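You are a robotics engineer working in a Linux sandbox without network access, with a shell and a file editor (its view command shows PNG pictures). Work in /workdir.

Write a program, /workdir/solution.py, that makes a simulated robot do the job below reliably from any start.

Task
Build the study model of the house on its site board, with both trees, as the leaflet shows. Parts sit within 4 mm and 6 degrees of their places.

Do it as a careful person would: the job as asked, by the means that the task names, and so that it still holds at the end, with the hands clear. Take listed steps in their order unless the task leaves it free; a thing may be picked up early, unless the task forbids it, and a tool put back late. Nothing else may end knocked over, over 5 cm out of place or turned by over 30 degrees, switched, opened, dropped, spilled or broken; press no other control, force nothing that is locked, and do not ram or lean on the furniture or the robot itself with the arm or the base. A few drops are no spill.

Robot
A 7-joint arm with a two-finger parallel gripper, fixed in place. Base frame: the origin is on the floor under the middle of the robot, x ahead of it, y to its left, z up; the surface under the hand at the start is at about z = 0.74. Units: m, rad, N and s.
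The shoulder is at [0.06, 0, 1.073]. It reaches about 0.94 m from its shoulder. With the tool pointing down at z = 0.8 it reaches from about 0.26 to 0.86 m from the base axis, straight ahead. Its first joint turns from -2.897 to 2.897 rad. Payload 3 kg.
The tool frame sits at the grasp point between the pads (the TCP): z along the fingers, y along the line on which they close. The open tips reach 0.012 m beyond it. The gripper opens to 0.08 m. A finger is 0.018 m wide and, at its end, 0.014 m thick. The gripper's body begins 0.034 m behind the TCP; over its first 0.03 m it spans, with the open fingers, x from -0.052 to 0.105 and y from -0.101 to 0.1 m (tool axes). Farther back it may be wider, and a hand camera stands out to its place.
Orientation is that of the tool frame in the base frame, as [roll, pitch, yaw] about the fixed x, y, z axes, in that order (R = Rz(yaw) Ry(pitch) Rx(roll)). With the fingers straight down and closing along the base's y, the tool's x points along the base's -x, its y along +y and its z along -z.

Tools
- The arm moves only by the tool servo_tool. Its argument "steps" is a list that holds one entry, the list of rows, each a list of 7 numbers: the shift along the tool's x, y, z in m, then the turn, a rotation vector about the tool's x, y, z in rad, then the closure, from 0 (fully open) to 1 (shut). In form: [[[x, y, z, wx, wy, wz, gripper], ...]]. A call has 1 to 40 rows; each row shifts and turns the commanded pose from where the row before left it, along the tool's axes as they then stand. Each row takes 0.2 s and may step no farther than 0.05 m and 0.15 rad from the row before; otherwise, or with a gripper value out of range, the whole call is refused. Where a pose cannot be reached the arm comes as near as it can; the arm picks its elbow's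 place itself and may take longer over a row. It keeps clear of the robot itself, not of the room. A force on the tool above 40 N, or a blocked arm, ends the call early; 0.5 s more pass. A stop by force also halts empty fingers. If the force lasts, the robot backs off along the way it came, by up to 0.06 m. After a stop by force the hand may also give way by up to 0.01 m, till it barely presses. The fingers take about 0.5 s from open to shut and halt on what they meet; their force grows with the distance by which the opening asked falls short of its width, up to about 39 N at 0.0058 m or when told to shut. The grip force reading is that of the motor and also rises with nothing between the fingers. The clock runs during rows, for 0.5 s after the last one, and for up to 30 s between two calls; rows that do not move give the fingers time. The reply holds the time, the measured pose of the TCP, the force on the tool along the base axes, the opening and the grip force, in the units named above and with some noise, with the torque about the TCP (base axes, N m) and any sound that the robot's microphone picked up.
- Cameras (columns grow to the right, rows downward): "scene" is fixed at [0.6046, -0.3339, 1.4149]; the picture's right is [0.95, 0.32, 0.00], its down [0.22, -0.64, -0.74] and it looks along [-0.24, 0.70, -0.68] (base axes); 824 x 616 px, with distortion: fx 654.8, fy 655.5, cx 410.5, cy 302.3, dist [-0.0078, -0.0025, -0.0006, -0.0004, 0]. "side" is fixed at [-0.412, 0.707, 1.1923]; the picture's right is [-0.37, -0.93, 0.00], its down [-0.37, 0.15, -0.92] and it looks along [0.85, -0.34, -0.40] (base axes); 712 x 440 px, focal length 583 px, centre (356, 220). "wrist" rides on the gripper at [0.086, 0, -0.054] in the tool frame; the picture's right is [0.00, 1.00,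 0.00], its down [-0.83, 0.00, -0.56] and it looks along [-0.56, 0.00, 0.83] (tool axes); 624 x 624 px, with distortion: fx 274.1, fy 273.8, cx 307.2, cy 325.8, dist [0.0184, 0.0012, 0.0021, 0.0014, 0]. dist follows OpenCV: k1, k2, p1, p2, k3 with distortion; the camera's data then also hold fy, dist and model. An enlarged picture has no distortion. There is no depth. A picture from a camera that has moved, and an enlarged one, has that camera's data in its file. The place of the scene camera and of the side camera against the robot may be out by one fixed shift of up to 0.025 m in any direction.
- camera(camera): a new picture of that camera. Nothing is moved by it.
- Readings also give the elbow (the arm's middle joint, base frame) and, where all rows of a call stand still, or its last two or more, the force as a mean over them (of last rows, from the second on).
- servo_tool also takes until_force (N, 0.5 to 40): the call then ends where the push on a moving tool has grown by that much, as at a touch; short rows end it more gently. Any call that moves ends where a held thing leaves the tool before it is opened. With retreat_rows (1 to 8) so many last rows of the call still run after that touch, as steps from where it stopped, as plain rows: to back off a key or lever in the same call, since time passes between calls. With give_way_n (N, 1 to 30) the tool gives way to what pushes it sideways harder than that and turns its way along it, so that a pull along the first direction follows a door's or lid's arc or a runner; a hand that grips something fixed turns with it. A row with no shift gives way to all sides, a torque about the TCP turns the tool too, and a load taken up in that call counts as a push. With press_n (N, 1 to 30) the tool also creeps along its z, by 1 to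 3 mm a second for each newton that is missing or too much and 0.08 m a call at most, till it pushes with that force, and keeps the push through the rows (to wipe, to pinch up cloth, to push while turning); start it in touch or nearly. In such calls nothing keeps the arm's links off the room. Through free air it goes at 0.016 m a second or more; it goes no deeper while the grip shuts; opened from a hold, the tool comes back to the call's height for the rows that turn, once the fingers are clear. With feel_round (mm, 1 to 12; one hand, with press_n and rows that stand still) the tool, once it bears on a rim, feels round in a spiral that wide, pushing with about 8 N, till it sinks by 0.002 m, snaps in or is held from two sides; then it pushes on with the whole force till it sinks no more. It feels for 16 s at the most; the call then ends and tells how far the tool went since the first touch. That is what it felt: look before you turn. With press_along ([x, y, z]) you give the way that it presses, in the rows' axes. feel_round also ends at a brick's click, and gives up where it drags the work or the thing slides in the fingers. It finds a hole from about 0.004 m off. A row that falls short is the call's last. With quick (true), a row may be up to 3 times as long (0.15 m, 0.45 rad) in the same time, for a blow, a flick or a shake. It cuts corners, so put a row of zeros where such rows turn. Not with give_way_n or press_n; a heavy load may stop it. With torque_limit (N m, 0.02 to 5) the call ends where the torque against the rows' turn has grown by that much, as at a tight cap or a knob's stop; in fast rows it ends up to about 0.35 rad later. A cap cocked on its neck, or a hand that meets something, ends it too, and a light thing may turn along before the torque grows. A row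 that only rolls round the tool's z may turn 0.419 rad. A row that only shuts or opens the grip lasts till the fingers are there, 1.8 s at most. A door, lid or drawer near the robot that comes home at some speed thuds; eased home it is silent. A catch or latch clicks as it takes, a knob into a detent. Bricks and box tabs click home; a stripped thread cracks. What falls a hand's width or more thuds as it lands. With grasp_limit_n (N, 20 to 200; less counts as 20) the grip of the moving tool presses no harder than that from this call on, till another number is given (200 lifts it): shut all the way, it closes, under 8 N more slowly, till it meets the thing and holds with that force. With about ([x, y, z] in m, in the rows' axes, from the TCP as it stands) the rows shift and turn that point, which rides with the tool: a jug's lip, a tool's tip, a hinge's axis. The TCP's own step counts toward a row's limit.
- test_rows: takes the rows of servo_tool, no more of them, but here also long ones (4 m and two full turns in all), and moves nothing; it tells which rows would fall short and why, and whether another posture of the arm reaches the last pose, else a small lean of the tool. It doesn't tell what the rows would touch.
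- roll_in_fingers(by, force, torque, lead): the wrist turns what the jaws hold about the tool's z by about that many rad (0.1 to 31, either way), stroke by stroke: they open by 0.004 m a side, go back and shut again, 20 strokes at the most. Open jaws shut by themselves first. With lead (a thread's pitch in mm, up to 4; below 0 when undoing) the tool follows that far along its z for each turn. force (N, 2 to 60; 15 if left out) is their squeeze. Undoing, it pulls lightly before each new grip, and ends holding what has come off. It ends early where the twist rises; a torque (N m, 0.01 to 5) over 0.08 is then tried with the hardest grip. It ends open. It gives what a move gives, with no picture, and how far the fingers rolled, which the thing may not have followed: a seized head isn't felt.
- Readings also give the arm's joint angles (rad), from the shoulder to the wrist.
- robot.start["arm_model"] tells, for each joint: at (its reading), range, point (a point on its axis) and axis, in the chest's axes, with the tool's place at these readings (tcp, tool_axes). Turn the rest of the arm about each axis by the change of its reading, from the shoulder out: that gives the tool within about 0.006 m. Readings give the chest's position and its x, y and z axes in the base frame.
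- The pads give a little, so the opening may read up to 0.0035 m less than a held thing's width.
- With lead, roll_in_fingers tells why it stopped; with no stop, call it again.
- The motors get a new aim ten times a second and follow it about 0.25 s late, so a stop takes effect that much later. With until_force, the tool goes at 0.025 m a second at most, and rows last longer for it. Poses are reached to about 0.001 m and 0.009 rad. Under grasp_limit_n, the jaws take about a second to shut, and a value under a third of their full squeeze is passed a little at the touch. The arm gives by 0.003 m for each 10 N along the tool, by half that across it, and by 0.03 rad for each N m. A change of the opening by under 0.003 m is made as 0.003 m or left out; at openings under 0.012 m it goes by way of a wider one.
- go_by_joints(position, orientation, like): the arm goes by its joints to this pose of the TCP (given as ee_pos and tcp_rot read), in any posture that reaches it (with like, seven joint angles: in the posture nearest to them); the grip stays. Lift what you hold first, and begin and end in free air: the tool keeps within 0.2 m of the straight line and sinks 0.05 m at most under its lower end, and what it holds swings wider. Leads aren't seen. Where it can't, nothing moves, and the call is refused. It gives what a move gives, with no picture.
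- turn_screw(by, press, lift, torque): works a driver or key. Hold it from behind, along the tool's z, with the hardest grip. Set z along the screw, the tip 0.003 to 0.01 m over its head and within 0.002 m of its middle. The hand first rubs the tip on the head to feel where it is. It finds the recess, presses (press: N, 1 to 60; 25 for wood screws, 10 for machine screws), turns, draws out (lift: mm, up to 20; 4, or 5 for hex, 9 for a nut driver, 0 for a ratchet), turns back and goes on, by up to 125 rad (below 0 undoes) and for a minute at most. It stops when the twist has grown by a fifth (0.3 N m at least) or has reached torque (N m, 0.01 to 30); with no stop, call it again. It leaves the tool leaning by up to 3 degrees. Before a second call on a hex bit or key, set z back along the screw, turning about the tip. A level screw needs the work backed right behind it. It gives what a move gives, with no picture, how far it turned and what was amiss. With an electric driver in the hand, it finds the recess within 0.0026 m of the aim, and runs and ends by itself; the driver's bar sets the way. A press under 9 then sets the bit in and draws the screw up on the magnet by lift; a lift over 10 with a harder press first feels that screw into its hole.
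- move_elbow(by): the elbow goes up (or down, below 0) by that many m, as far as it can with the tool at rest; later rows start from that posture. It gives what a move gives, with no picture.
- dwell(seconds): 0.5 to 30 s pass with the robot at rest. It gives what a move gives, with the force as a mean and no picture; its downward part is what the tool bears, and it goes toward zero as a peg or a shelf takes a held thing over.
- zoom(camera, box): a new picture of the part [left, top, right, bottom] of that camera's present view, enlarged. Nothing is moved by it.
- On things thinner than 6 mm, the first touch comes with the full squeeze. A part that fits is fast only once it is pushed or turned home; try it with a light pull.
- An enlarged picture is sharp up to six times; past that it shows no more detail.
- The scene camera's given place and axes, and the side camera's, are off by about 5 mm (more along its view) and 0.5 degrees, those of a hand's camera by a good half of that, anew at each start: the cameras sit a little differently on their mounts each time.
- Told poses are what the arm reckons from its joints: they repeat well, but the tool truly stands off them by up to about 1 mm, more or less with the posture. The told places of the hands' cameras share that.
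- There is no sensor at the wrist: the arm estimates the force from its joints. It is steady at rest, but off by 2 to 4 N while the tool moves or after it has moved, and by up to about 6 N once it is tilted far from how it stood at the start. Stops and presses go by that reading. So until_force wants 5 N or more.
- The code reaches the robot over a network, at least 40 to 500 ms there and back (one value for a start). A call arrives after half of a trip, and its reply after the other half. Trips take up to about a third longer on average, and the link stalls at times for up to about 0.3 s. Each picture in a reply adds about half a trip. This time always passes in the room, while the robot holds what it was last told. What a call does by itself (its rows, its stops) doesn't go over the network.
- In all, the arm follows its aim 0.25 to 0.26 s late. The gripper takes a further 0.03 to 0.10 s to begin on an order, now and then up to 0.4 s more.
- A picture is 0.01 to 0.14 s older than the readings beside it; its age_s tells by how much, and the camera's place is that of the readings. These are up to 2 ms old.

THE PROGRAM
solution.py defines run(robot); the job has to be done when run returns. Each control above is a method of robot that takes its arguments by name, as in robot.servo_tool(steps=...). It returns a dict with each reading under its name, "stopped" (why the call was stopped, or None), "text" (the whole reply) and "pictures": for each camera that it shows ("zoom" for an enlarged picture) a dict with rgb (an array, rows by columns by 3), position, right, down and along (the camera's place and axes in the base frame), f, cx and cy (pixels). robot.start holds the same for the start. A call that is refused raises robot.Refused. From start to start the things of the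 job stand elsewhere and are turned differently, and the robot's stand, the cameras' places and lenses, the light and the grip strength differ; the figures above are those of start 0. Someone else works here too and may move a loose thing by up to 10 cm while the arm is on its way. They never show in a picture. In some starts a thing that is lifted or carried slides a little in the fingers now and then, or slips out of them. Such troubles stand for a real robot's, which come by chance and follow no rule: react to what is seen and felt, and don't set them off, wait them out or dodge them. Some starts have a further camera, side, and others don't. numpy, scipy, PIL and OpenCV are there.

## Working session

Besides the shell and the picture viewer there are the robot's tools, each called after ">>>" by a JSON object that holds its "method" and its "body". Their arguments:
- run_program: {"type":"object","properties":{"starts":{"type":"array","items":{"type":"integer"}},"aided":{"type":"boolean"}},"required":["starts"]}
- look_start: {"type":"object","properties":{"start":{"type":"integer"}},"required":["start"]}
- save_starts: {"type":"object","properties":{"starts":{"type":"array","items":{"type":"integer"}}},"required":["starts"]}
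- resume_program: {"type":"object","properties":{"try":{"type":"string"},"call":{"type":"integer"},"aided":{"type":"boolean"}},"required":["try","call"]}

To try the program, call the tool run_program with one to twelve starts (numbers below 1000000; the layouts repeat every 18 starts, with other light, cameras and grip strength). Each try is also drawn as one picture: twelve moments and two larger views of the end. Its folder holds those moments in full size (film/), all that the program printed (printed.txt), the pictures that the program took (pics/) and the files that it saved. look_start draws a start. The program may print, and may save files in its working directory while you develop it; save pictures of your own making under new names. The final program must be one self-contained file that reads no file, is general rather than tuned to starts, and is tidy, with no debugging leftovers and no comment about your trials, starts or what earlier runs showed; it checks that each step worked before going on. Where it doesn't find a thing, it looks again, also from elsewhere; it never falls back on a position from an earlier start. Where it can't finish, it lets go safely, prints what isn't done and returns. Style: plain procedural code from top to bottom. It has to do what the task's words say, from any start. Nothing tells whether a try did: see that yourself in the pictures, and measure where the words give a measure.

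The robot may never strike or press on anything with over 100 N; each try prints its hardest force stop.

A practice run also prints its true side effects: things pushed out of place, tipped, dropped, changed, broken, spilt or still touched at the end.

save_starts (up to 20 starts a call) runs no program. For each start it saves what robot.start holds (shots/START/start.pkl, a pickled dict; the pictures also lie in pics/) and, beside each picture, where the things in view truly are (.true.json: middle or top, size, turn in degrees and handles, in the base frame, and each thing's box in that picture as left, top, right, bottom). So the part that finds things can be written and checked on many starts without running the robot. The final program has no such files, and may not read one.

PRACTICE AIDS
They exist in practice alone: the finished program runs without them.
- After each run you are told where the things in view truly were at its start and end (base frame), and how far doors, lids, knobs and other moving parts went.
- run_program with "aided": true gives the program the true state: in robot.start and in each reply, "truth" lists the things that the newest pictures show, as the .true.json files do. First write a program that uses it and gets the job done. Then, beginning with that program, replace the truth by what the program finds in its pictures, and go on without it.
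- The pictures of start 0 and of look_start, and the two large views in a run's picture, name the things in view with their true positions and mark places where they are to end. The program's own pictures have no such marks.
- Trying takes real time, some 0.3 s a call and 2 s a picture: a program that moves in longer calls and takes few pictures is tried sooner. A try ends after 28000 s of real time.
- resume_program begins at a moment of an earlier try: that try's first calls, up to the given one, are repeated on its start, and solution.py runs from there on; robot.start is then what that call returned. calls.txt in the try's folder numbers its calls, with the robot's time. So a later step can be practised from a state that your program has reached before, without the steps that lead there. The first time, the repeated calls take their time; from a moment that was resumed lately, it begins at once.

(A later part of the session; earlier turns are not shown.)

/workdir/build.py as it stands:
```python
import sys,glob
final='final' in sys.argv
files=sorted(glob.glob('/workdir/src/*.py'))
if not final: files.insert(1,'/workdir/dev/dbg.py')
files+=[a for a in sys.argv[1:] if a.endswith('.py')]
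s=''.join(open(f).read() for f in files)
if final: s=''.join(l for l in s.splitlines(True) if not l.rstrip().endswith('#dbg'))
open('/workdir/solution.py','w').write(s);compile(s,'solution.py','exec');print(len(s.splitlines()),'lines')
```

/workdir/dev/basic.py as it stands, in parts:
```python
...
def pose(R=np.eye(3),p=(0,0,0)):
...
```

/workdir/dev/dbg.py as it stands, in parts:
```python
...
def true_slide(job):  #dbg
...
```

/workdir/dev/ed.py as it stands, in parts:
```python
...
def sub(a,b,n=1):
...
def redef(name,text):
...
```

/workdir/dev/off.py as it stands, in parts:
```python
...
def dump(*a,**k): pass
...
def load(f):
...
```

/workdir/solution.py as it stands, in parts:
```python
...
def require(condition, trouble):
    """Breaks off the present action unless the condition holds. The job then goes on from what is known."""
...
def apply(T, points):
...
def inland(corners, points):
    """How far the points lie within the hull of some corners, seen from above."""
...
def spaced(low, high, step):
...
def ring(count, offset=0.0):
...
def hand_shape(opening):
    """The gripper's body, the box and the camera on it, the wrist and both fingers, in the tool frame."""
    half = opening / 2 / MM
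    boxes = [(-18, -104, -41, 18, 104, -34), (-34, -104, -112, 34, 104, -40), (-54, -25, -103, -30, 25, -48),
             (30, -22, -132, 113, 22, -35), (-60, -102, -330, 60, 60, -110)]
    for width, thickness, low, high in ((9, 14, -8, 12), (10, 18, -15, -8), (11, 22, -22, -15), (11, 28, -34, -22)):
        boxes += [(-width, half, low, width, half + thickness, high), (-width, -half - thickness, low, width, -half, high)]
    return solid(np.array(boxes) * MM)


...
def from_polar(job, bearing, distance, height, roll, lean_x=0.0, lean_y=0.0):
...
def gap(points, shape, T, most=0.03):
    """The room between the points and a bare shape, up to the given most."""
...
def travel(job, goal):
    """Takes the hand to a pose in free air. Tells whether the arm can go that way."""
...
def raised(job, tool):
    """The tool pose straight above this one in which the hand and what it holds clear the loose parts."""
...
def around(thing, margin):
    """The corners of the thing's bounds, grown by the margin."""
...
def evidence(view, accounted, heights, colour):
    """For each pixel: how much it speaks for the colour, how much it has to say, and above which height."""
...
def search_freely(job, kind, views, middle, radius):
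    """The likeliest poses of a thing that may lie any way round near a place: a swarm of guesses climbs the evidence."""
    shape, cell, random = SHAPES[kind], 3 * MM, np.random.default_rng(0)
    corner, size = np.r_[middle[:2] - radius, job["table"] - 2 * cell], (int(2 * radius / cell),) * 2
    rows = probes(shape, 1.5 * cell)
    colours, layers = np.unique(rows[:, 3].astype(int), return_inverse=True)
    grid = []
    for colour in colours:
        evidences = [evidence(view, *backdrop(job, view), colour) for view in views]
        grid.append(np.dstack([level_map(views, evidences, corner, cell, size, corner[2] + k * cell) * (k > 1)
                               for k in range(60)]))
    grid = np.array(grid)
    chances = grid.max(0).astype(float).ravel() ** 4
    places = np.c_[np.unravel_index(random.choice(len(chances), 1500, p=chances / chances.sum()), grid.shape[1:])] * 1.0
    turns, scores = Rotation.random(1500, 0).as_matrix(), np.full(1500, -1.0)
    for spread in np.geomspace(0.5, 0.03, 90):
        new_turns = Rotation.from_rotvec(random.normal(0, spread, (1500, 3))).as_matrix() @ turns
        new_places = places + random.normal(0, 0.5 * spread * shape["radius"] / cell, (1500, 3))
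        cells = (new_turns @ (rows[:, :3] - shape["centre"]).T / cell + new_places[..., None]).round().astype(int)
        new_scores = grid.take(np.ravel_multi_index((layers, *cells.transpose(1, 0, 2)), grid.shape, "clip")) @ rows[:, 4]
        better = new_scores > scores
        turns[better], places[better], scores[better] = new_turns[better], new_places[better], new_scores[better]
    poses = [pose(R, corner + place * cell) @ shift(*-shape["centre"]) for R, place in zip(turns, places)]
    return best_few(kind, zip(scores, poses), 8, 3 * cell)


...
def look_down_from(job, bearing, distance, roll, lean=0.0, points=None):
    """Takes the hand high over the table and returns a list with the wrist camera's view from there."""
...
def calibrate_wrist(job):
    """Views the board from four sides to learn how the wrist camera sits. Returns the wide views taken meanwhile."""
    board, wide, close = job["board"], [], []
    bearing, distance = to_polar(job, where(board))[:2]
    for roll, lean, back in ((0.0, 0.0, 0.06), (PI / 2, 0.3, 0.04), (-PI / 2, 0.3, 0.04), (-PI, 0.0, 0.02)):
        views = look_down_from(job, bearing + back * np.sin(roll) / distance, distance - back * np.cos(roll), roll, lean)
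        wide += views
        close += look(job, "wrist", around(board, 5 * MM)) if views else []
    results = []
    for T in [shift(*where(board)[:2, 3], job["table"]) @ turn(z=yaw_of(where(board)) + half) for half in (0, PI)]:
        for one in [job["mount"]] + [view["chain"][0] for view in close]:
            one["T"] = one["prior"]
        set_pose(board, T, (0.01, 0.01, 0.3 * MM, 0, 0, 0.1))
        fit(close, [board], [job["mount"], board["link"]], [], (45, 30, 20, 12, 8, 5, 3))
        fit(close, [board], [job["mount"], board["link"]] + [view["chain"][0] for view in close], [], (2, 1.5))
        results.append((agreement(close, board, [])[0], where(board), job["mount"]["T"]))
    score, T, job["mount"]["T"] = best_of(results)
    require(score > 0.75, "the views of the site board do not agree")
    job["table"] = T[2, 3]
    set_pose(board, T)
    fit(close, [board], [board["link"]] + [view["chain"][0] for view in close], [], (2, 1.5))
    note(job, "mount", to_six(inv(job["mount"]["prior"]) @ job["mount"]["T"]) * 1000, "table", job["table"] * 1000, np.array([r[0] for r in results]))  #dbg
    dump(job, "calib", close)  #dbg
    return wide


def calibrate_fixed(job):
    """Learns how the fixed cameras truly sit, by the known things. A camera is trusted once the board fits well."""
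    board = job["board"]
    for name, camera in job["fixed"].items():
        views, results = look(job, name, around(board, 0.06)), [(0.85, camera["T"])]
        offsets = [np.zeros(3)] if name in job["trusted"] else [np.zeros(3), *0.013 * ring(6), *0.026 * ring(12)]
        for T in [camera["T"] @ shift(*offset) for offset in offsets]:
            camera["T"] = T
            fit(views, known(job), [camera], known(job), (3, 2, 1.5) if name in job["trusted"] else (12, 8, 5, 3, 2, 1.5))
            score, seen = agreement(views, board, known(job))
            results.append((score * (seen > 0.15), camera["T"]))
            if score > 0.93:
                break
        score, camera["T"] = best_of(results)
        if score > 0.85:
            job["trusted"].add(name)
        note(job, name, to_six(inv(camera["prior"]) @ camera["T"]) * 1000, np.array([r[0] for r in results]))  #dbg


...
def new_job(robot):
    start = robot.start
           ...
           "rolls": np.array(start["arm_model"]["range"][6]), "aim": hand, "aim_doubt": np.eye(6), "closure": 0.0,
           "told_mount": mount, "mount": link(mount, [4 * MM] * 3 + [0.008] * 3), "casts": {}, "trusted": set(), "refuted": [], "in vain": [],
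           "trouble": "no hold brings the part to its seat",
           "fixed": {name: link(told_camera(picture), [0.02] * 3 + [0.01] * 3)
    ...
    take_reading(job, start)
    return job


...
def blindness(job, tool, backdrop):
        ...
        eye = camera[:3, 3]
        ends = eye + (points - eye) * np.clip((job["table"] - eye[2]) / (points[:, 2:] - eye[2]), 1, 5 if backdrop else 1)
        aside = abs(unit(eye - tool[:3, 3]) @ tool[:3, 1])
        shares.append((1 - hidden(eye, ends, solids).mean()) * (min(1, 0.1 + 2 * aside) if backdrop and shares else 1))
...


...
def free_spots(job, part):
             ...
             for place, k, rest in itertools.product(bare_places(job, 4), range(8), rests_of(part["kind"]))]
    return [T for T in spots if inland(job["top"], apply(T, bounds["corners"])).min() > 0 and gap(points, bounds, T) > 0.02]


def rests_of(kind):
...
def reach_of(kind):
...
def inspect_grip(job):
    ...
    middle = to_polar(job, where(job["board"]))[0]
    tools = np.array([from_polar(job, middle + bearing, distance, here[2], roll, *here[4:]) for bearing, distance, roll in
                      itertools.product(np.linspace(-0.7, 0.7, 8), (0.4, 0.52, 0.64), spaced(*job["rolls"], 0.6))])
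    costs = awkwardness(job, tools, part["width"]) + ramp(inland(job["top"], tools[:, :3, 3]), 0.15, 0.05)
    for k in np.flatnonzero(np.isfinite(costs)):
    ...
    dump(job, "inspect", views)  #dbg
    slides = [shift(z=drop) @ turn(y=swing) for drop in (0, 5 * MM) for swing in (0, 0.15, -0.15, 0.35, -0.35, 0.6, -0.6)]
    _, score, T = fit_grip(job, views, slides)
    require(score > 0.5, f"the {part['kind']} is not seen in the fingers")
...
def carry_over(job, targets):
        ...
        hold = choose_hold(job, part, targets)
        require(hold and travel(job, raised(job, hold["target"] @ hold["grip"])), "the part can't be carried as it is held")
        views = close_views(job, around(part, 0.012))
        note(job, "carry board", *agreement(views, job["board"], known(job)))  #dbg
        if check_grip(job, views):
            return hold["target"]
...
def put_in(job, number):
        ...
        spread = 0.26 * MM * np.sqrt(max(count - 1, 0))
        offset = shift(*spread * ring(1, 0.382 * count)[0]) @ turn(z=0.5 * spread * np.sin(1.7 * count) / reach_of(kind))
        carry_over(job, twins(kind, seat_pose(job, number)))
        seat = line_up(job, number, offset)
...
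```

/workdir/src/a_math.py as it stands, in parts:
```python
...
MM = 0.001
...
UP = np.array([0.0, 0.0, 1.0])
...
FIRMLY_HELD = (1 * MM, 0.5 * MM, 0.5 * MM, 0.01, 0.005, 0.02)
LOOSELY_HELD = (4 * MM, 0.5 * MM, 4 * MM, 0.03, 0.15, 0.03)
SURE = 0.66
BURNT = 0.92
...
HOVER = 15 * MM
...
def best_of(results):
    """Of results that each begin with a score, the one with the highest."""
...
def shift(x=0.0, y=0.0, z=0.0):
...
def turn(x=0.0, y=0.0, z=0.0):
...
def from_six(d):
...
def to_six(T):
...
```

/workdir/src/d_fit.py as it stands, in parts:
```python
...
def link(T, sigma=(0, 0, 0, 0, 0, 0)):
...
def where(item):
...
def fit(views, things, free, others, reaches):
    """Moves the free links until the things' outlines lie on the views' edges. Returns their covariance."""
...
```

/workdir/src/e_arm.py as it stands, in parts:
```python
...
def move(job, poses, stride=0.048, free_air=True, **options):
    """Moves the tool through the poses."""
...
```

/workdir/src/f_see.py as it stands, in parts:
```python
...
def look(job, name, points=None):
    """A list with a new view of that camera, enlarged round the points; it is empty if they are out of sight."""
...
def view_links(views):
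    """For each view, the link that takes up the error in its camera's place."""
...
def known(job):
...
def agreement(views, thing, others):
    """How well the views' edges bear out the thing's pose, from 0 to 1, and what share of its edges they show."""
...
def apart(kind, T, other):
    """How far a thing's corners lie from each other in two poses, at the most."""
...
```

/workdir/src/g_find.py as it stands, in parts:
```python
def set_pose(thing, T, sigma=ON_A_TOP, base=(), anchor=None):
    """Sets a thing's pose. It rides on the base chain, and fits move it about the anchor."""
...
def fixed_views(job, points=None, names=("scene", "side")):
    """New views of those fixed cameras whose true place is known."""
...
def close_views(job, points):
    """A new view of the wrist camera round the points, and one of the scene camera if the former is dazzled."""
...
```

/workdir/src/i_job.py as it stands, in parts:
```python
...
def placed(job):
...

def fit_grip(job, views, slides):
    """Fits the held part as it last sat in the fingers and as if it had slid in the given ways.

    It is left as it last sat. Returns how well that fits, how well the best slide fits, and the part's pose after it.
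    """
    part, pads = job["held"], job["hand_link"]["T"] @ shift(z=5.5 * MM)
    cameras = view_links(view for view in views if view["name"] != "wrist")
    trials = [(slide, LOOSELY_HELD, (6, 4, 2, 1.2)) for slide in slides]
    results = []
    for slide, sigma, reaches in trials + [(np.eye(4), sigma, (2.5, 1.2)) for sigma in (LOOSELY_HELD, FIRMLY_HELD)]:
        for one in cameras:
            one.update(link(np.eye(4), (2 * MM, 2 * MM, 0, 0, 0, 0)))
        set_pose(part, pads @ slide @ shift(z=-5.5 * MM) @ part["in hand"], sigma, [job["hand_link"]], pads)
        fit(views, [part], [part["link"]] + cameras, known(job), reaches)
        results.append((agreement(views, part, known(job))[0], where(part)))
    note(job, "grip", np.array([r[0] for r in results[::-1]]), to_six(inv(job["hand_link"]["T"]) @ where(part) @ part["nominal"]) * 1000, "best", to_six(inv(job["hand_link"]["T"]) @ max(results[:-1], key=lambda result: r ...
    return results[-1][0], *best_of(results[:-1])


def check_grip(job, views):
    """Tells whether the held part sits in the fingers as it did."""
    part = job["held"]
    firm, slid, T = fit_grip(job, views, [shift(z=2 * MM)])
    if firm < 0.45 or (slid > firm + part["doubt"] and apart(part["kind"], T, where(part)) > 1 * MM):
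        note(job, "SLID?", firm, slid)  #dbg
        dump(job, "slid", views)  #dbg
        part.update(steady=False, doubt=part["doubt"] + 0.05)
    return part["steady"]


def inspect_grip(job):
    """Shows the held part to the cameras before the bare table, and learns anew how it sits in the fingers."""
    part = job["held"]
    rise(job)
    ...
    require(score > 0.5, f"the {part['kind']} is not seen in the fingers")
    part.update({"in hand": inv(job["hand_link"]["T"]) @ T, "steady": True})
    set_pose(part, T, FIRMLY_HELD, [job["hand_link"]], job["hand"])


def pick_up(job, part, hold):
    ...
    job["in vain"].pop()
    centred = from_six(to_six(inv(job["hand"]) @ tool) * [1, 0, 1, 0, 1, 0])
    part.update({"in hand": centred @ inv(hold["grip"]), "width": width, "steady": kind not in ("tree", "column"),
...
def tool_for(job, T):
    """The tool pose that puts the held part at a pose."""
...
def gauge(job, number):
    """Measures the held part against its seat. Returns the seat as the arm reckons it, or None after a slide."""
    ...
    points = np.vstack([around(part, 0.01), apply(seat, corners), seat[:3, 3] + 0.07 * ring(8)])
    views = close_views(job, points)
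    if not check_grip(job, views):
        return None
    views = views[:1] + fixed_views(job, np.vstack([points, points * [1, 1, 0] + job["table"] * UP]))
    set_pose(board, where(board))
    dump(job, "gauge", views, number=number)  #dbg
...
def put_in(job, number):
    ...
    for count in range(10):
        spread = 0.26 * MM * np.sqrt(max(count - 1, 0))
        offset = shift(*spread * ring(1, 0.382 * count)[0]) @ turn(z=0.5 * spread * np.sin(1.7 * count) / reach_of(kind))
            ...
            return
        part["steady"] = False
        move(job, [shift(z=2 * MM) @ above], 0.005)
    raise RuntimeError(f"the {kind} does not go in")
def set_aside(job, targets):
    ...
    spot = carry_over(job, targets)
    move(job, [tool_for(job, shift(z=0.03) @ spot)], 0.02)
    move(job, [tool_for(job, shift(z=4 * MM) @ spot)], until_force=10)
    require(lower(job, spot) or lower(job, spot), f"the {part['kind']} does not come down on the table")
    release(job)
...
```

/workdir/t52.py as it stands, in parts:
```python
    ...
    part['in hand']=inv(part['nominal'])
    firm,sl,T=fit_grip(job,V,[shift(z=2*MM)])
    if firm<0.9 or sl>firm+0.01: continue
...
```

```bash
cd /workdir && cp -r src src_bak8 && cat > t53.py <<'E'
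exec(open('dev/off.py').read())
def note(*a): pass
part_no=int(sys.argv[1])
fs=sorted(glob.glob('runs/04[38]_*/*inspect.pkl'))
out=[]
def six(job,part,T): return to_six(inv(job["hand_link"]["T"]) @ T @ part["nominal"])*1000
def flat(part):
    part['in hand']=from_six(to_six(part['in hand']@part['nominal'])*[1,0,1,0,1,0])@inv(part['nominal'])
def hyp(job,V,slides,slack,loose):
    part, pads = job["held"], job["hand_link"]["T"] @ shift(z=5.5 * MM)
    cameras = view_links(view for view in V if view["name"] != "wrist");res=[]
    for slide,sigma,reaches in [(s,loose,(6,4,2,1.2)) for s in slides]+[(np.eye(4),s,(2.5,1.2)) for s in (loose,FIRMLY_HELD)]:
        for one in cameras: one.update(link(np.eye(4),(slack,slack,0,0,0,0)))
        set_pose(part, pads @ slide @ shift(z=-5.5 * MM) @ part["in hand"], sigma, [job["hand_link"]], pads)
        fit(V,[part],[part["link"]]+cameras,known(job),reaches)
        res.append(np.r_[agreement(V,part,known(job))[0],max([norm(c['T'][:3,3]) for c in cameras]+[0])*1000,six(job,part,where(part))])
    return np.array(res)
k=0
for f in fs:
    job,V,m=load(f);part=job['held']
    if part['kind']!='beam': continue
    d=os.path.dirname(f);n=int(os.path.basename(f)[:3])
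    g=[x for x in sorted(glob.glob(d+'/*gauge.pkl')) if 0<int(os.path.basename(x)[:3])-n<=4]
    if not g: continue
    k+=1
    if k%4!=part_no: continue
    slides=[shift(z=drop) @ turn(y=swing) for drop in (0, 5 * MM,-3*MM) for swing in (0, 0.15, -0.15)]
    old=hyp(job,V,slides,2*MM,LOOSELY_HELD)
    flat(part);L=(4*MM,.5*MM,4*MM,.01,.15,.02)
    new=hyp(job,V,slides,.7*MM,L)
    j2,V2,m=load(g[0]);p2=j2['held'];flat(p2)
    fit(V2,[j2['board']]+placed(j2),[j2['board']['link']]+view_links(V2),known(j2),(2.5,1.5,1))
    ref=hyp(j2,V2,[shift(z=z*MM) for z in(-4,0,4)],.3*MM,L)
    out.append((f,len(V),old,new,ref))
pickle.dump(out,open(f'/tmp/t53_{part_no}.pkl','wb'))
E
(OMP_NUM_THREADS=1 timeout 560 python3 t53.py 0 & OMP_NUM_THREADS=1 timeout 560 python3 t53.py 2; wait); cat > t54.py <<'E'
import pickle,glob,numpy as np
np.set_printoptions(precision=2,suppress=True,linewidth=200)
R=sum([pickle.load(open(f,'rb')) for f in glob.glob('/tmp/t53_*.pkl')],[]);R.sort(key=lambda r:r[0])
for f,n,old,new,ref in R:
    o=old[:-1][old[:-1,0].argmax()];sc=new[:,0]-0.01*new[:,1]**2;w=new[sc.argmax()];r=ref[(ref[:,0]-.02*ref[:,1]**2).argmax()]
    s=lambda a:'%.2f c%.1f x%.1f z%.1f r%d p%d'%tuple(a[[0,1,2,4,5,6]])
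    if abs(o[4]-r[4])>.7 or abs(w[4]-r[4])>.7 or abs(w[6]-r[6])>8: print(f[9:-12],n,'| old',s(o),'| new',s(w),'| ref',s(r))
print(len(R))
E
python3 t54.py
```

```text
start96/207 3 | old 0.96 c1.2 x-0.4 z-0.1 r-20 p-12 | new 0.93 c0.5 x0.4 z-0.4 r-3 p-11 | ref 0.98 c0.2 x0.1 z-0.8 r-6 p10
start203/191 2 | old 0.98 c2.1 x-0.5 z5.0 r18 p-37 | new 0.99 c0.8 x0.3 z2.1 r5 p-29 | ref 0.94 c0.1 x-0.0 z2.1 r1 p-25
start203/228 2 | old 0.94 c0.0 x3.0 z6.7 r7 p-48 | new 0.96 c0.0 x1.4 z8.2 r1 p-56 | ref 0.93 c0.1 x3.1 z7.5 r2 p-61
start215/282 2 | old 0.95 c2.0 x0.1 z4.5 r7 p-29 | new 0.97 c0.5 x0.4 z2.6 r1 p-38 | ref 0.90 c0.1 x1.3 z3.9 r1 p-29
start215/292 2 | old 0.95 c2.5 x1.0 z6.8 r8 p-75 | new 0.96 c0.7 x1.4 z4.5 r0 p-83 | ref 0.92 c0.1 x1.5 z3.6 r1 p-75
start215/308 2 | old 0.95 c2.1 x1.7 z10.3 r10 p-73 | new 0.96 c0.2 x1.8 z7.7 r1 p-78 | ref 0.95 c0.1 x2.1 z7.3 r1 p-73
start219/195 2 | old 0.99 c0.7 x-0.1 z1.4 r14 p35 | new 0.99 c0.4 x-0.3 z1.6 r3 p36 | ref 0.94 c0.1 x-0.7 z1.9 r0 p75
start257/158 2 | old 0.97 c2.2 x-0.9 z3.4 r42 p-19 | new 0.89 c1.1 x-0.8 z2.6 r6 p-33 | ref 0.90 c0.1 x-0.5 z0.3 r0 p-25
start257/172 2 | old 0.98 c2.4 x-1.2 z3.5 r42 p-19 | new 0.88 c1.1 x-1.1 z2.6 r6 p-36 | ref 0.91 c0.2 x-0.5 z0.1 r0 p-23
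start257/186 2 | old 0.98 c2.6 x-1.3 z3.5 r46 p-17 | new 0.86 c0.3 x2.3 z4.8 r6 p-13 | ref 0.93 c0.2 x-0.6 z0.0 r0 p-22
start257/202 2 | old 0.98 c2.6 x-1.4 z3.4 r45 p-17 | new 0.86 c0.3 x2.3 z4.5 r6 p-15 | ref 0.93 c0.2 x-0.7 z-0.1 r1 p-18
start257/216 2 | old 0.97 c2.5 x-1.3 z3.4 r45 p-17 | new 0.87 c0.2 x2.3 z4.6 r6 p-13 | ref 0.93 c0.2 x-0.7 z0.4 r1 p-21
start257/259 2 | old 0.95 c2.6 x-0.9 z4.8 r32 p6 | new 0.86 c1.0 x-0.6 z3.1 r6 p-8 | ref 0.90 c0.2 x-0.4 z0.5 r0 p5
start257/271 2 | old 0.99 c2.2 x-0.7 z3.8 r23 p2 | new 0.97 c1.4 x-0.2 z0.9 r5 p1 | ref 0.88 c0.2 x-0.3 z0.2 r1 p8
start257/307 2 | old 0.99 c2.3 x-0.3 z3.8 r28 p-1 | new 0.93 c1.5 x0.3 z0.4 r2 p0 | ref 0.90 c0.2 x0.1 z0.3 r0 p1
start257/324 2 | old 0.98 c2.2 x-0.1 z3.9 r39 p-1 | new 0.87 c1.2 x0.1 z3.4 r7 p-7 | ref 0.92 c0.2 x0.3 z0.1 r2 p5
start257/338 2 | old 0.94 c2.3 x-0.0 z4.0 r42 p1 | new 0.83 c0.4 x2.9 z5.2 r5 p8 | ref 0.90 c0.2 x0.2 z0.2 r2 p5
start257/352 2 | old 0.97 c1.7 x0.3 z2.0 r39 p-14 | new 0.87 c1.1 x0.3 z3.5 r6 p-9 | ref 0.94 c0.2 x0.4 z0.2 r0 p3
start257/366 2 | old 0.95 c2.1 x0.1 z4.0 r40 p3 | new 0.87 c1.1 x0.2 z3.3 r6 p-8 | ref 0.93 c0.3 x0.3 z0.3 r2 p6
start257/393 2 | old 0.96 c1.7 x-0.5 z2.1 r36 p-11 | new 0.83 c1.1 x-0.6 z3.3 r6 p-9 | ref 0.93 c0.2 x-0.5 z0.7 r1 p8
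start257/407 2 | old 0.95 c1.7 x-0.5 z2.3 r36 p-11 | new 0.82 c0.5 x2.1 z5.2 r5 p8 | ref 0.92 c0.2 x-0.5 z0.5 r-1 p3
start257/423 2 | old 0.95 c1.8 x-0.6 z3.0 r38 p-7 | new 0.84 c0.5 x2.2 z5.2 r5 p10 | ref 0.94 c0.2 x-0.4 z0.5 r1 p5
start257/441 2 | old 0.97 c1.6 x-0.4 z2.0 r36 p-11 | new 0.84 c0.4 x2.3 z5.2 r5 p12 | ref 0.94 c0.2 x-0.3 z0.3 r0 p6
start257/472 2 | old 0.97 c1.7 x0.1 z1.8 r31 p-15 | new 0.82 c0.6 x2.5 z4.4 r6 p2 | ref 0.93 c0.2 x0.1 z0.2 r1 p3
start257/484 2 | old 0.99 c2.2 x-0.2 z3.8 r24 p3 | new 0.98 c1.3 x0.3 z0.7 r5 p0 | ref 0.91 c0.2 x0.2 z0.2 r1 p11
start257/498 2 | old 0.96 c1.7 x0.1 z2.1 r35 p-12 | new 0.85 c0.5 x2.7 z4.9 r5 p8 | ref 0.92 c0.1 x0.1 z0.3 r2 p6
start257/520 2 | old 0.99 c2.1 x0.2 z0.3 r17 p3 | new 0.88 c1.5 x0.2 z0.5 r5 p1 | ref 0.96 c0.1 x0.3 z1.2 r1 p13
66
```

```bash
cd /workdir && cat > /tmp/e1.py <<'E'
exec(open('/workdir/dev/ed.py').read())
redef('fit_grip','''def fit_grip(job, views, slides):
    """Fits the held part as it last sat in the fingers and as if it had slid in the given ways.

    It is left as it last sat. Returns how well that fits, how well the best slide fits, and the part's pose after it.
    A fit that needs a fixed camera to be far out of its place counts less.
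    """
    part, pads = job["held"], job["hand_link"]["T"] @ shift(z=5.5 * MM)
    cameras = view_links(view for view in views if view["name"] != "wrist")
    trials = [(slide, LOOSELY_HELD, (6, 4, 2, 1.2)) for slide in slides]
    results = []
    for slide, sigma, reaches in trials + [(np.eye(4), sigma, (2.5, 1.2)) for sigma in (LOOSELY_HELD, FIRMLY_HELD)]:
        for one in cameras:
            one["T"] = one["prior"]
        set_pose(part, pads @ slide @ shift(z=-5.5 * MM) @ part["in hand"], sigma, [job["hand_link"]], pads)
        fit(views, [part], [part["link"]] + cameras, known(job), reaches)
        strain = sum(norm(to_six(one["T"]) / (one["sigma"] + 1e-4)) ** 2 for one in cameras)
        results.append((agreement(views, part, known(job))[0] - min(0.004 * strain, 0.1), where(part)))
    note(job, "grip", np.array([r[0] for r in results[::-1]]), to_six(inv(job["hand_link"]["T"]) @ where(part) @ part["nominal"]) * 1000, "best", to_six(inv(job["hand_link"]["T"]) @ max(results[:-1], key=lambda result: result[0])[1] @ part["nominal"])[::2] * 1000, true_slide(job))  #dbg
    return results[-1][0], *best_of(results[:-1])


def take_in_slide(job, T):
    """Records that the held part has slid to this pose. Flat faces stay flat on the pads."""
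    part = job["held"]
    slide = inv(job["hand_link"]["T"]) @ T @ inv(part["in hand"])
    slide = slide if part["kind"] == "tree" else from_six(to_six(slide) * ALONG_PADS)
    part.update({"in hand": slide @ part["in hand"], "steady": True})
    set_pose(part, T, FIRMLY_HELD, [job["hand_link"]], job["hand"])
''')
redef('check_grip','''def check_grip(job, views):
    """Tells whether it is known how the held part sits. A small slide is taken in if several views show it well."""
    part, several = job["held"], len(views) > 1
    firm, slid, T = fit_grip(job, views, [shift(z=3 * MM), shift(z=-3 * MM)] if several else [shift(z=2 * MM)])
    moved = apart(part["kind"], T, where(part)) > 1 * MM
    if several and moved and slid > max(0.85, firm + 0.06):
        note(job, "TAKEN", firm, slid)  #dbg
        take_in_slide(job, T)
    elif firm < 0.45 or (moved and slid > firm + part["doubt"]):
        note(job, "SLID?", firm, slid)  #dbg
        dump(job, "slid", views)  #dbg
        part.update(steady=False, doubt=part["doubt"] + 0.05)
    return part["steady"]
''')
sub('''    part.update({"in hand": inv(job["hand_link"]["T"]) @ T, "steady": True})
    set_pose(part, T, FIRMLY_HELD, [job["hand_link"]], job["hand"])
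''','''    take_in_slide(job, T)
''')
sub('to_six(inv(job["hand"]) @ tool) * [1, 0, 1, 0, 1, 0])','to_six(inv(job["hand"]) @ tool) * ALONG_PADS)')
sub('LOOSELY_HELD = (4 * MM, 0.5 * MM, 4 * MM, 0.03, 0.15, 0.03)\n','LOOSELY_HELD = (4 * MM, 0.5 * MM, 4 * MM, 0.015, 0.15, 0.02)\nALONG_PADS = (1, 0, 1, 0, 1, 0)\n')
sub('''    views = close_views(job, points)
    if not check_grip(job, views):
        return None
    views = views[:1] + fixed_views(job, np.vstack([points, points * [1, 1, 0] + job["table"] * UP]))
''','''    views = look(job, "wrist", points) + fixed_views(job, np.vstack([points, points * [1, 1, 0] + job["table"] * UP]))
    if not check_grip(job, views):
        return None
''')
sub('''        part["steady"] = False
        move(job, [shift(z=2 * MM) @ above], 0.005)''','''        part["steady"] = count % 2 == 0
        move(job, [shift(z=2 * MM) @ above], 0.005)''')
sub('spread = 0.26 * MM','spread = 0.22 * MM')
sub('''    move(job, [tool_for(job, shift(z=0.03) @ spot)], 0.02)
    move(job, [tool_for(job, shift(z=4 * MM) @ spot)], until_force=10)
''','''    move(job, [tool_for(job, shift(z=HOVER) @ spot)], 0.015)
''')
E
python3 /tmp/e1.py && cat > t55.py <<'E'
# replay the gauge's check on saved gauge dumps
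exec(open('dev/off.py').read())
import random
L=[]
def note(job,*w): L.append(w)
fs=sorted(glob.glob('runs/04[38]_*/*gauge.pkl'));random.seed(2);random.shuffle(fs)
n=0;t=time.time()
for f in fs[int(sys.argv[1])::2]:
    if time.time()-t>520: break
    job,V,m=load(f);part=job['held'];part['doubt']=0.1;part['steady']=True
    if part['kind']!='tree': part['in hand']=from_six(to_six(part['in hand']@part['nominal'])*ALONG_PADS)@inv(part['nominal'])
    if part['kind']=='beam' and '257' in f and random.random()<.8: continue
    L.clear();check_grip(job,V);n+=1
    if len(L)>1 or L[0][1][0]<.7: print(f[9:-10],part['kind'],len(V),L[0][1],L[0][2][::2].round(1),L[0][4].round(1),L[1][0] if len(L)>1 else '')
print(n)
E
(OMP_NUM_THREADS=1 python3 t55.py 0 > /tmp/a0 & OMP_NUM_THREADS=1 python3 t55.py 1 >/tmp/a1; wait); cat /tmp/a0 /tmp/a1 | sort
```

```text
257
265
start1/026 blue wall 3 [0.61 0.6  0.59 0.62] [ 0.   0.1 -0.2] [3.1 0.  0.2] 
start1/037 blue wall 3 [0.42 0.55 0.55 0.6 ] [3.3 3.7 3.1] [  5.9   3.3 -17.8] SLID?
start1/044 blue wall 3 [0.5  0.54 0.57 0.59] [3.3 1.  4.8] [ 5.7  2.3 -5.1] 
start1/051 blue wall 3 [0.52 0.51 0.55 0.61] [3.6 0.8 1.1] [  6.6   3.  -21.1] 
start1/054 blue wall 3 [0.57 0.56 0.45 0.59] [4.  0.9 0.5] [  6.6   2.5 -32.8] 
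start1/061 blue wall 3 [0.5  0.57 0.56 0.57] [ 3.   0.9 10.3] [  5.4   2.8 -19.7] 
start1/064 blue wall 3 [0.54 0.53 0.47 0.6 ] [2.7 1.  9.8] [ 5.8  3.1 -1.9] 
start1/071 blue wall 3 [0.53 0.55 0.6  0.62] [ 3.3  1.5 -1. ] [  6.7   2.5 -12.7] 
start1/078 blue wall 3 [0.55 0.54 0.47 0.61] [ 3.4  1.4 -7.6] [ 7.   2.6 -7.6] 
start1/081 blue wall 3 [0.56 0.57 0.62 0.63] [ 3.5  1.4 -7.4] [ 5.9  2.9 -3.2] 
start1/088 blue wall 3 [0.47 0.48 0.46 0.62] [  4.8  -0.  -61.3] [  6.4   2.2 -28. ] SLID?
start1/091 blue wall 3 [0.46 0.48 0.47 0.64] [  4.7   0.  -62.2] [  6.5   2.6 -11.2] SLID?
start1/098 blue wall 3 [0.53 0.53 0.54 0.63] [ 3.2  0.6 -4.7] [  6.7   3.1 -21.3] 
start1/101 blue wall 3 [0.52 0.54 0.58 0.58] [ 3.1  0.4 -3.8] [ 3.1 -0.1 16.3] 
start1/104 blue wall 3 [0.53 0.54 0.46 0.64] [ 3.2  0.4 -4.7] [  7.2   2.5 -18.5] SLID?
start1/111 blue wall 3 [0.53 0.53 0.47 0.59] [ 3.2  0.8 -3.8] [  6.2   2.7 -29.6] 
start1/114 blue wall 3 [0.53 0.53 0.48 0.58] [ 2.9  0.8 -5.1] [  5.6   2.9 -25.6] 
start1/199 notched wall 3 [0.88 0.89 0.88 0.94] [0.7 0.4 0.4] [0.7 1.8 5.3] TAKEN
start203/178 beam 2 [0.77 0.96 0.96 0.96] [-0.5  0.6  3.7] [-0.1  1.9 15.5] TAKEN
start203/180 beam 2 [0.82 0.94 0.95 0.95] [-0.6  0.5  3. ] [-0.1  2.1 12.2] TAKEN
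start203/194 beam 2 [0.84 0.93 0.94 0.93] [ -0.2   4.4 -39.8] [  0.1   2.2 -26.3] TAKEN
start203/196 beam 2 [0.82 0.94 0.93 0.94] [ -0.2   4.4 -40.3] [  0.2   2.4 -28.4] TAKEN
start215/258 beam 2 [0.82 0.93 0.93 0.91] [-0.5  0.9  1.8] [-0.5  2.2  3.7] TAKEN
start215/290 beam 2 [0.72 0.89 0.92 0.91] [  1.1   6.1 -67. ] [  1.5   3.7 -65.7] TAKEN
start215/295 beam 2 [0.68 0.89 0.92 0.91] [  1.1   6.2 -78.7] [  1.6   3.5 -74.9] TAKEN
start215/297 beam 2 [0.68 0.92 0.93 0.93] [  1.1   6.3 -77.3] [  1.6   3.5 -76.3] TAKEN
start215/299 beam 2 [0.71 0.91 0.92 0.92] [  1.1   6.2 -78.3] [  1.6   3.5 -76. ] TAKEN
start215/311 beam 2 [0.73 0.94 0.95 0.95] [  1.8   9.6 -74.8] [  2.2   7.1 -73.7] TAKEN
start215/360 tree 2 [0.67 0.7  0.73 0.81] [0.9 0.5 2.6] [-0.6  1.5 71.4] SLID?
start218/205 beam 2 [0.84 0.9  0.89 0.96] [ -0.    3.6 -26. ] [  0.    6.2 -27.7] TAKEN
start219/058 window wall 2 [0.46 0.46 0.45 0.5 ] [0.6 0.  1.3] [ 0.9  2.6 14.2] 
start219/198 beam 2 [0.85 0.94 0.46 0.94] [-1.2  2.  40.7] [-0.7  1.9 75.5] TAKEN
start219/200 beam 2 [0.85 0.94 0.53 0.95] [-1.1  1.9 40.6] [-0.6  1.7 76.3] TAKEN
start247/057 column 2 [0.63 0.65 0.65 0.73] [ 1.2  1.2 -4.2] [-2.5  3.5 35.8] 
start247/074 column 2 [0.71 0.78 0.72 0.85] [ 1.  -0.4 -0.8] [-3.2  2.1 42.7] TAKEN
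start247/107 column 2 [0.7  0.69 0.7  0.74] [ 1.3 -0.7 -1.1] [-0.9  0.5 21.7] 
start247/226 notched wall 2 [0.7  0.7  0.63 0.7 ] [-0.   0.   2.4] [-0.1  0.   4.2] 
start257/066 column 2 [0.84 0.88 0.88 0.9 ] [ 1.3 -0.9 11.8] [ 1.4  0.5 -6. ] TAKEN
start257/189 beam 2 [0.56 0.62 0.92 0.58] [ -1.6   3.7 -18.6] [ -0.7   0.3 -23.7] TAKEN
start257/255 beam 2 [0.75 0.87 0.87 0.87] [-0.6  3.6 -0.4] [-0.4  0.7  3.1] TAKEN
start257/341 beam 2 [0.77 0.86 0.87 0.86] [-0.1  3.6 -0.6] [0.2 0.8 8.7] TAKEN
start257/403 beam 2 [0.75 0.94 0.9  0.9 ] [-1.   4.   3.9] [-0.5  1.3  9.6] TAKEN
start257/410 beam 2 [0.83 0.89 0.89 0.9 ] [-0.9  3.9  4.1] [-0.9  1.1  2.5] TAKEN
start257/426 beam 2 [0.54 0.89 0.92 0.93] [-0.9  4.4  5.1] [-0.7  0.9  4. ] TAKEN
start257/435 beam 2 [0.87 0.93 0.91 0.92] [-0.5  3.7  2.2] [-0.5  1.3 10. ] TAKEN
start257/437 beam 2 [0.83 0.89 0.92 0.89] [-0.6  3.7  2.5] [-0.7  0.8  6.1] TAKEN
start257/494 beam 2 [0.82 0.87 0.89 0.88] [-0.1  3.6  2.2] [-0.2  0.7  2.7] TAKEN
start86/114 column 3 [0.91 0.97 0.97 0.97] [-0.6  0.5  4.7] [-1.7  1.1 19.9] TAKEN
```

```bash
cd /workdir && grep -A3 -E "#(74|57) gauge" runs/048_start247/log.txt | cut -c1-200; grep -A3 -E "#(58) gauge" runs/048_start219/log.txt | cut -c1-200; python3 v2.py 4 048_start219/058_gauge@window 048_start247/074_gauge@column
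```

```text
 564 298.7 #57 gauge [-0.03  0.88 15.59  4.74  2.9  -5.39] board [0.07 0.31 0.05] [0.84 0.14 0.93 0.79]
 568 302.9 #57 settle 2 [-0.13 -0.02 -0.03]
 578 311.6 #57 lower 15.65 left 0.95 4.0:-0.3,0.2,3.8 F-0 6.3:-0.9,-0.2,6.3 F2 8.6:0.0,-0.5,8.7 F1 10.8:-0.6,0.2,10.2 F1 13.1:-0.5,0.1,12.8 F2 15.4:-0.4,-0.2,14.7 F2 17.7:-0.6,-0.3,14.7 F6
 580 311.6 #59 confirm 3 0.76 rival 0.83 4.69 [ 0.05  0.12 -1.94]
--
 652 381.1 #74 gauge [-0.28  0.13 14.77  5.21 -2.16  2.61] board [0.06 0.1  0.03] [0.83 0.08 0.92 0.64]
 660 391.8 #74 settle 6 [-0.06  0.04  0.01]
 663 395.7 #74 BLOCKED 15.7 left 10.3 4.0:0.3,0.1,4.6 F1 6.3:0.4,0.3,5.3 F3 8.6:0.4,0.3,5.4 F8
 674 403.9 #76 grip [0.97 0.98 0.49 0.24 0.41 0.48 0.94 0.94 0.94 0.37 0.36 0.44 0.45 0.97 0.98 0.97] [  1.16  -0.02  -0.52   0.4   -0.23 -16.82] best [ 1.04 -0.45  1.27] 
 521 313.4 #58 gauge [ 0.03  0.34 16.1   0.74  4.76  1.36] board [-0.16  0.22 -0.47] [0.52 0.4  0.97 0.98]
 521 315.1 #58 STOP stopped in row 1: the held thing left the tool; the commanded pose is now the measured one [0.4827, 0.5382, 0.826] [-1.0, 0.8, -0.1] 0.0
 521 315.1 #58 SETBACK the window wall slipped out of the fingers
 521 315.1 #58 === step 2 window wall 2
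```

View /tmp/o.png

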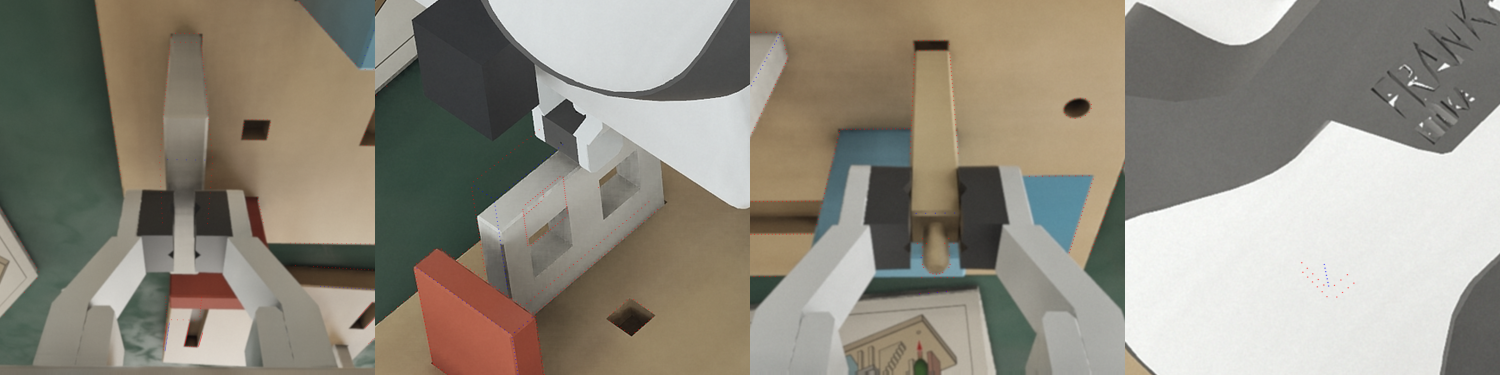

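```bash
cd /workdir && cat > /tmp/e2.py <<'E'
exec(open('/workdir/dev/ed.py').read())
redef('check_grip','''def check_grip(job, views):
    """Tells whether it is known how the held part sits. A small slide is taken in if several views show it well.

    Each alarm raises the bar for the next, so that a misleading backdrop can't hold up the work.
    """
    part = job["held"]
    several = sum(agreement([view], part, known(job))[1] > 0.13 for view in views) > 1
    firm, slid, T = fit_grip(job, views, [shift(z=3 * MM), shift(z=-3 * MM)] if several else [shift(z=2 * MM)])
    gain = (slid - firm) * (apart(part["kind"], T, where(part)) > 1 * MM)
    if several and slid > 0.85 and gain > 0.6 * part["doubt"]:
        note(job, "TAKEN", firm, slid)  #dbg
        take_in_slide(job, T)
        part["doubt"] += 0.03
    elif firm < 0.55 - part["doubt"] or gain > part["doubt"]:
        note(job, "SLID?", firm, slid)  #dbg
        dump(job, "slid", views)  #dbg
        part.update(steady=False, doubt=part["doubt"] + 0.05)
    return part["steady"]
''')
E
python3 /tmp/e2.py && cat > t56.py <<'E'
exec(open('dev/off.py').read())
L=[]
def note(job,*w): L.append(w)
for a in '203/178 203/194 215/258 215/290 215/360 218/205 219/198 247/074 247/057 247/107 257/066 257/189 257/255 257/426 86/114 1/199'.split():
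    f=sorted(glob.glob('runs/04[38]_start%s_gauge.pkl'%a))[-1]
    job,V,m=load(f);part=job['held'];part['doubt']=0.1;part['steady']=True
    if part['kind']!='tree': part['in hand']=from_six(to_six(part['in hand']@part['nominal'])*ALONG_PADS)@inv(part['nominal'])
    seen=np.array([agreement([v],part,known(job))[1] for v in V])
    L.clear();check_grip(job,V)
    print(a,part['kind'],seen,L[0][1],L[0][4].round(1),L[1][0] if len(L)>1 else '')
# trees: old against new prior in the inspection
for f in sorted(glob.glob('runs/048_*/*inspect.pkl')):
    job,V,m=load(f);part=job['held']
    if part['kind']!='tree': continue
    r=[]
    for LOOSELY_HELD in ((4*MM,.5*MM,4*MM,.03,.15,.03),(4*MM,.5*MM,4*MM,.015,.15,.02)):
        r.append(fit_grip(job,V,[shift(z=d)@turn(y=s) for d in(0,5*MM) for s in(0,.15,-.15)]))
    print(f[9:-12],'%.2f %.2f foot %.2f'%(r[0][1],r[1][1],norm(r[0][2][:3,3]-r[1][2][:3,3])*1000),end=' | ')
E
timeout 560 python3 t56.py
```

```text
203/178 beam [0.27 0.23] [0.77 0.96 0.96 0.96] [-0.1  1.9 15.5] TAKEN
203/194 beam [0.27 0.24] [0.84 0.93 0.94 0.93] [  0.1   2.2 -26.3] TAKEN
215/258 beam [0.27 0.21] [0.82 0.93 0.93 0.91] [-0.5  2.2  3.7] TAKEN
215/290 beam [0.26 0.29] [0.72 0.89 0.92 0.91] [  1.5   3.7 -65.7] TAKEN
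215/360 tree [0.09 0.07] [0.67 0.7  0.82] [-0.6  1.5 73.1] SLID?
218/205 beam [0.27 0.2 ] [0.84 0.9  0.89 0.96] [  0.    6.2 -27.7] TAKEN
219/198 beam [0.24 0.29] [0.85 0.94 0.46 0.94] [-0.7  1.9 75.5] TAKEN
247/074 column [0.25 0.03] [0.71 0.78 0.85] [-3.1  2.1 41.4] SLID?
247/057 column [0.25 0.08] [0.63 0.65 0.73] [-2.5  3.4 35.5] 
247/107 column [0.24 0.12] [0.7  0.69 0.74] [-0.8  0.5 21.3] 
257/066 column [0.24 0.17] [0.84 0.88 0.88 0.9 ] [ 1.4  0.5 -6. ] TAKEN
257/189 beam [0.25 0.24] [0.56 0.62 0.92 0.58] [ -0.7   0.3 -23.7] TAKEN
257/255 beam [0.26 0.23] [0.75 0.87 0.87 0.87] [-0.4  0.7  3.1] TAKEN
257/426 beam [0.27 0.22] [0.54 0.89 0.92 0.93] [-0.7  0.9  4. ] TAKEN
86/114 column [0.25 0.13 0.19] [0.91 0.97 0.97 0.97] [-1.7  1.1 19.9] TAKEN
1/199 notched wall [0.25 0.24 0.48] [0.88 0.89 0.88 0.94] [0.7 1.8 5.3] TAKEN
start1/275 0.96 0.96 foot 0.02 | start1/292 0.97 0.97 foot 0.02 | start203/283 0.98 0.99 foot 0.10 | start203/295 0.99 0.99 foot 0.04 | start215/345 0.99 0.99 foot 0.04 | start215/357 0.98 0.98 foot 0.04 | start215/362 0.98 0.73 foot 4.74 | start218/355 0.99 0.99 foot 0.09 | start218/367 0.98 0.98 foot 0.03 | start219/238 0.98 0.98 foot 0.05 | start219/250 0.97 0.97 foot 0.08 | start243/283 0.97 0.97 foot 0.01 | start243/295 0.98 0.98 foot 0.06 | start244/262 0.98 0.98 foot 0.07 | start244/274 0.98 0.99 foot 0.03 | start247/301 0.97 0.97 foot 0.03 | start247/313 0.98 0.98 foot 0.04 | start257/552 0.97 0.97 foot 0.01 | start257/564 0.98 0.98 foot 0.06 | start35/179 0.98 0.98 foot 0.00 | start35/191 0.99 0.99 foot 0.01 | 
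```

```bash
cd /workdir && cat > /tmp/e3.py <<'E'
exec(open('/workdir/dev/ed.py').read())
sub('4 * MM, 0.015, 0.15, 0.02)','4 * MM, 0.03, 0.15, 0.03)')
sub('''        note(job, "carry board", *agreement(views, job["board"], known(job)))  #dbg
''','')
E
python3 /tmp/e3.py; python3 build.py final; awk 'length>120{print FILENAME":"FNR": "length}' solution.py | tr '\n' ' '; python3 -m pyflakes solution.py 2>&1 | head; python3 build.py; cat an; cat ends.py
```

```text
1985 lines
solution.py:517: 123 solution.py:965: 121 solution.py:983: 122 solution.py:1164: 121 solution.py:1191: 122 solution.py:1241: 142 solution.py:1343: 122 solution.py:1449: 124 solution.py:1654: 122 solution.py:1661: 122 solution.py:1706: 124 solution.py:1814: 121 
python3.13: No module named pyflakes
2043 lines
#!/bin/bash
for d in runs/$1*; do r=$(basename $d); echo "== $r"; ./lg $r | awk '/=== step/{s=$4" "$5} /SETBACK|BLOCKED|SLID|REVIEW|STOP|ASIDE|NUDGE|board review/{print "[" s "] " $0}' | uniq | cut -c1-${2:-150}; done
import sys,glob,json,os
fs=[]
for d in sorted(glob.glob(f'runs/{sys.argv[1]}*'),key=lambda d:int(d.split('start')[1])):
    P=sorted(glob.glob(d+'/pics/*zoom.png'),key=lambda p:int(os.path.basename(p).split('_')[0]))
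    sc=json.load(open(d+'/pics/000_scene.json'))['position']
    f=[p for p in P[-3:] if json.load(open(p[:-3]+'json'))['position']==sc]
    print(d,os.path.basename(P[-1]),len(f),end='; ');fs+=f[-1:] or P[-1:]
os.system('python3 mont.py /tmp/o.png 4 480 '+' '.join(fs))
```

```bash
cd /workdir && cat > /tmp/e4.py <<'E'
exec(open('/workdir/dev/ed.py').read())
sub('''        boxes += [(-width, half, low, width, half + thickness, high), (-width, -half - thickness, low, width, -half, high)]
''','''        boxes += [(-width, side, low, width, side + thickness, high) for side in (half, -half - thickness)]
''')
sub('''"""The likeliest poses of a thing that may lie any way round near a place: a swarm of guesses climbs the evidence."""''','''"""The likeliest poses of a thing that may lie any way near a place: a swarm of guesses climbs the evidence."""''')
sub('''        new_scores = grid.take(np.ravel_multi_index((layers, *cells.transpose(1, 0, 2)), grid.shape, "clip")) @ rows[:, 4]
''','''        indices = np.ravel_multi_index((layers, *cells.transpose(1, 0, 2)), grid.shape, "clip")
        new_scores = grid.take(indices) @ rows[:, 4]
''')
sub('''        views = look_down_from(job, bearing + back * np.sin(roll) / distance, distance - back * np.cos(roll), roll, lean)
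''','''        place = bearing + back * np.sin(roll) / distance, distance - back * np.cos(roll)
        views = look_down_from(job, *place, roll, lean)
''')
sub('''        offsets = [np.zeros(3)] if name in job["trusted"] else [np.zeros(3), *0.013 * ring(6), *0.026 * ring(12)]
''','''        offsets, reaches = [np.zeros(3)], (3, 2, 1.5)
        if name not in job["trusted"]:
            offsets, reaches = [*offsets, *0.013 * ring(6), *0.026 * ring(12)], (12, 8, 5, *reaches)
''')
sub('''known(job), (3, 2, 1.5) if name in job["trusted"] else (12, 8, 5, 3, 2, 1.5))''','''known(job), reaches)''')
sub('''[0.008] * 3), "casts": {}, "trusted": set(), "refuted": [], "in vain": [],
           "trouble"''','''[0.008] * 3), "casts": {}, "trusted": set(),
           "refuted": [], "in vain": [], "trouble"''')
sub('''        ends = eye + (points - eye) * np.clip((job["table"] - eye[2]) / (points[:, 2:] - eye[2]), 1, 5 if backdrop else 1)
''','''        to_table = (job["table"] - eye[2]) / (points[:, 2:] - eye[2])
        ends = eye + (points - eye) * np.clip(to_table, 1, 5 if backdrop else 1)
''')
sub('''    return [T for T in spots if inland(job["top"], apply(T, bounds["corners"])).min() > 0 and gap(points, bounds, T) > 0.02]
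''','''    return [T for T in spots
            if inland(job["top"], apply(T, bounds["corners"])).min() > 0 and gap(points, bounds, T) > 0.02]
''')
sub('''    tools = np.array([from_polar(job, middle + bearing, distance, here[2], roll, *here[4:]) for bearing, distance, roll in
                      itertools.product(np.linspace(-0.7, 0.7, 8), (0.4, 0.52, 0.64), spaced(*job["rolls"], 0.6))])
''','''    places = itertools.product(middle + np.linspace(-0.7, 0.7, 8), (0.4, 0.52, 0.64), spaced(*job["rolls"], 0.6))
    tools = np.array([from_polar(job, bearing, far, here[2], roll, *here[4:]) for bearing, far, roll in places])
''')
sub('''    slides = [shift(z=drop) @ turn(y=swing) for drop in (0, 5 * MM) for swing in (0, 0.15, -0.15, 0.35, -0.35, 0.6, -0.6)]
''','''    swings = (0, 0.15, -0.15, 0.35, -0.35, 0.6, -0.6)
    slides = [shift(z=drop) @ turn(y=swing) for drop in (0, 5 * MM) for swing in swings]
''')
sub('''        require(hold and travel(job, raised(job, hold["target"] @ hold["grip"])), "the part can't be carried as it is held")
        views = close_views(job, around(part, 0.012))
        if check_grip(job, views):
''','''        require(hold and travel(job, raised(job, hold["target"] @ hold["grip"])),
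                f"the {part['kind']} can't be carried as it is held")
        if check_grip(job, close_views(job, around(part, 0.012))):
''')
sub('''        offset = shift(*spread * ring(1, 0.382 * count)[0]) @ turn(z=0.5 * spread * np.sin(1.7 * count) / reach_of(kind))
''','''        twist = 0.5 * spread * np.sin(1.7 * count) / reach_of(kind)
        offset = shift(*spread * ring(1, 0.382 * count)[0]) @ turn(z=twist)
''')
E
python3 /tmp/e4.py; python3 build.py final; awk 'length>120{print FILENAME":"FNR": "length}' solution.py; python3 build.py; sed -i 's/SETBACK|BLOCKED|SLID/SETBACK|BLOCKED|TAKEN|SLID/' an; df -h /workdir | tail -1
```

```text
1993 lines
2051 lines
/dev/vda        252G   12G   70G  14% /
```

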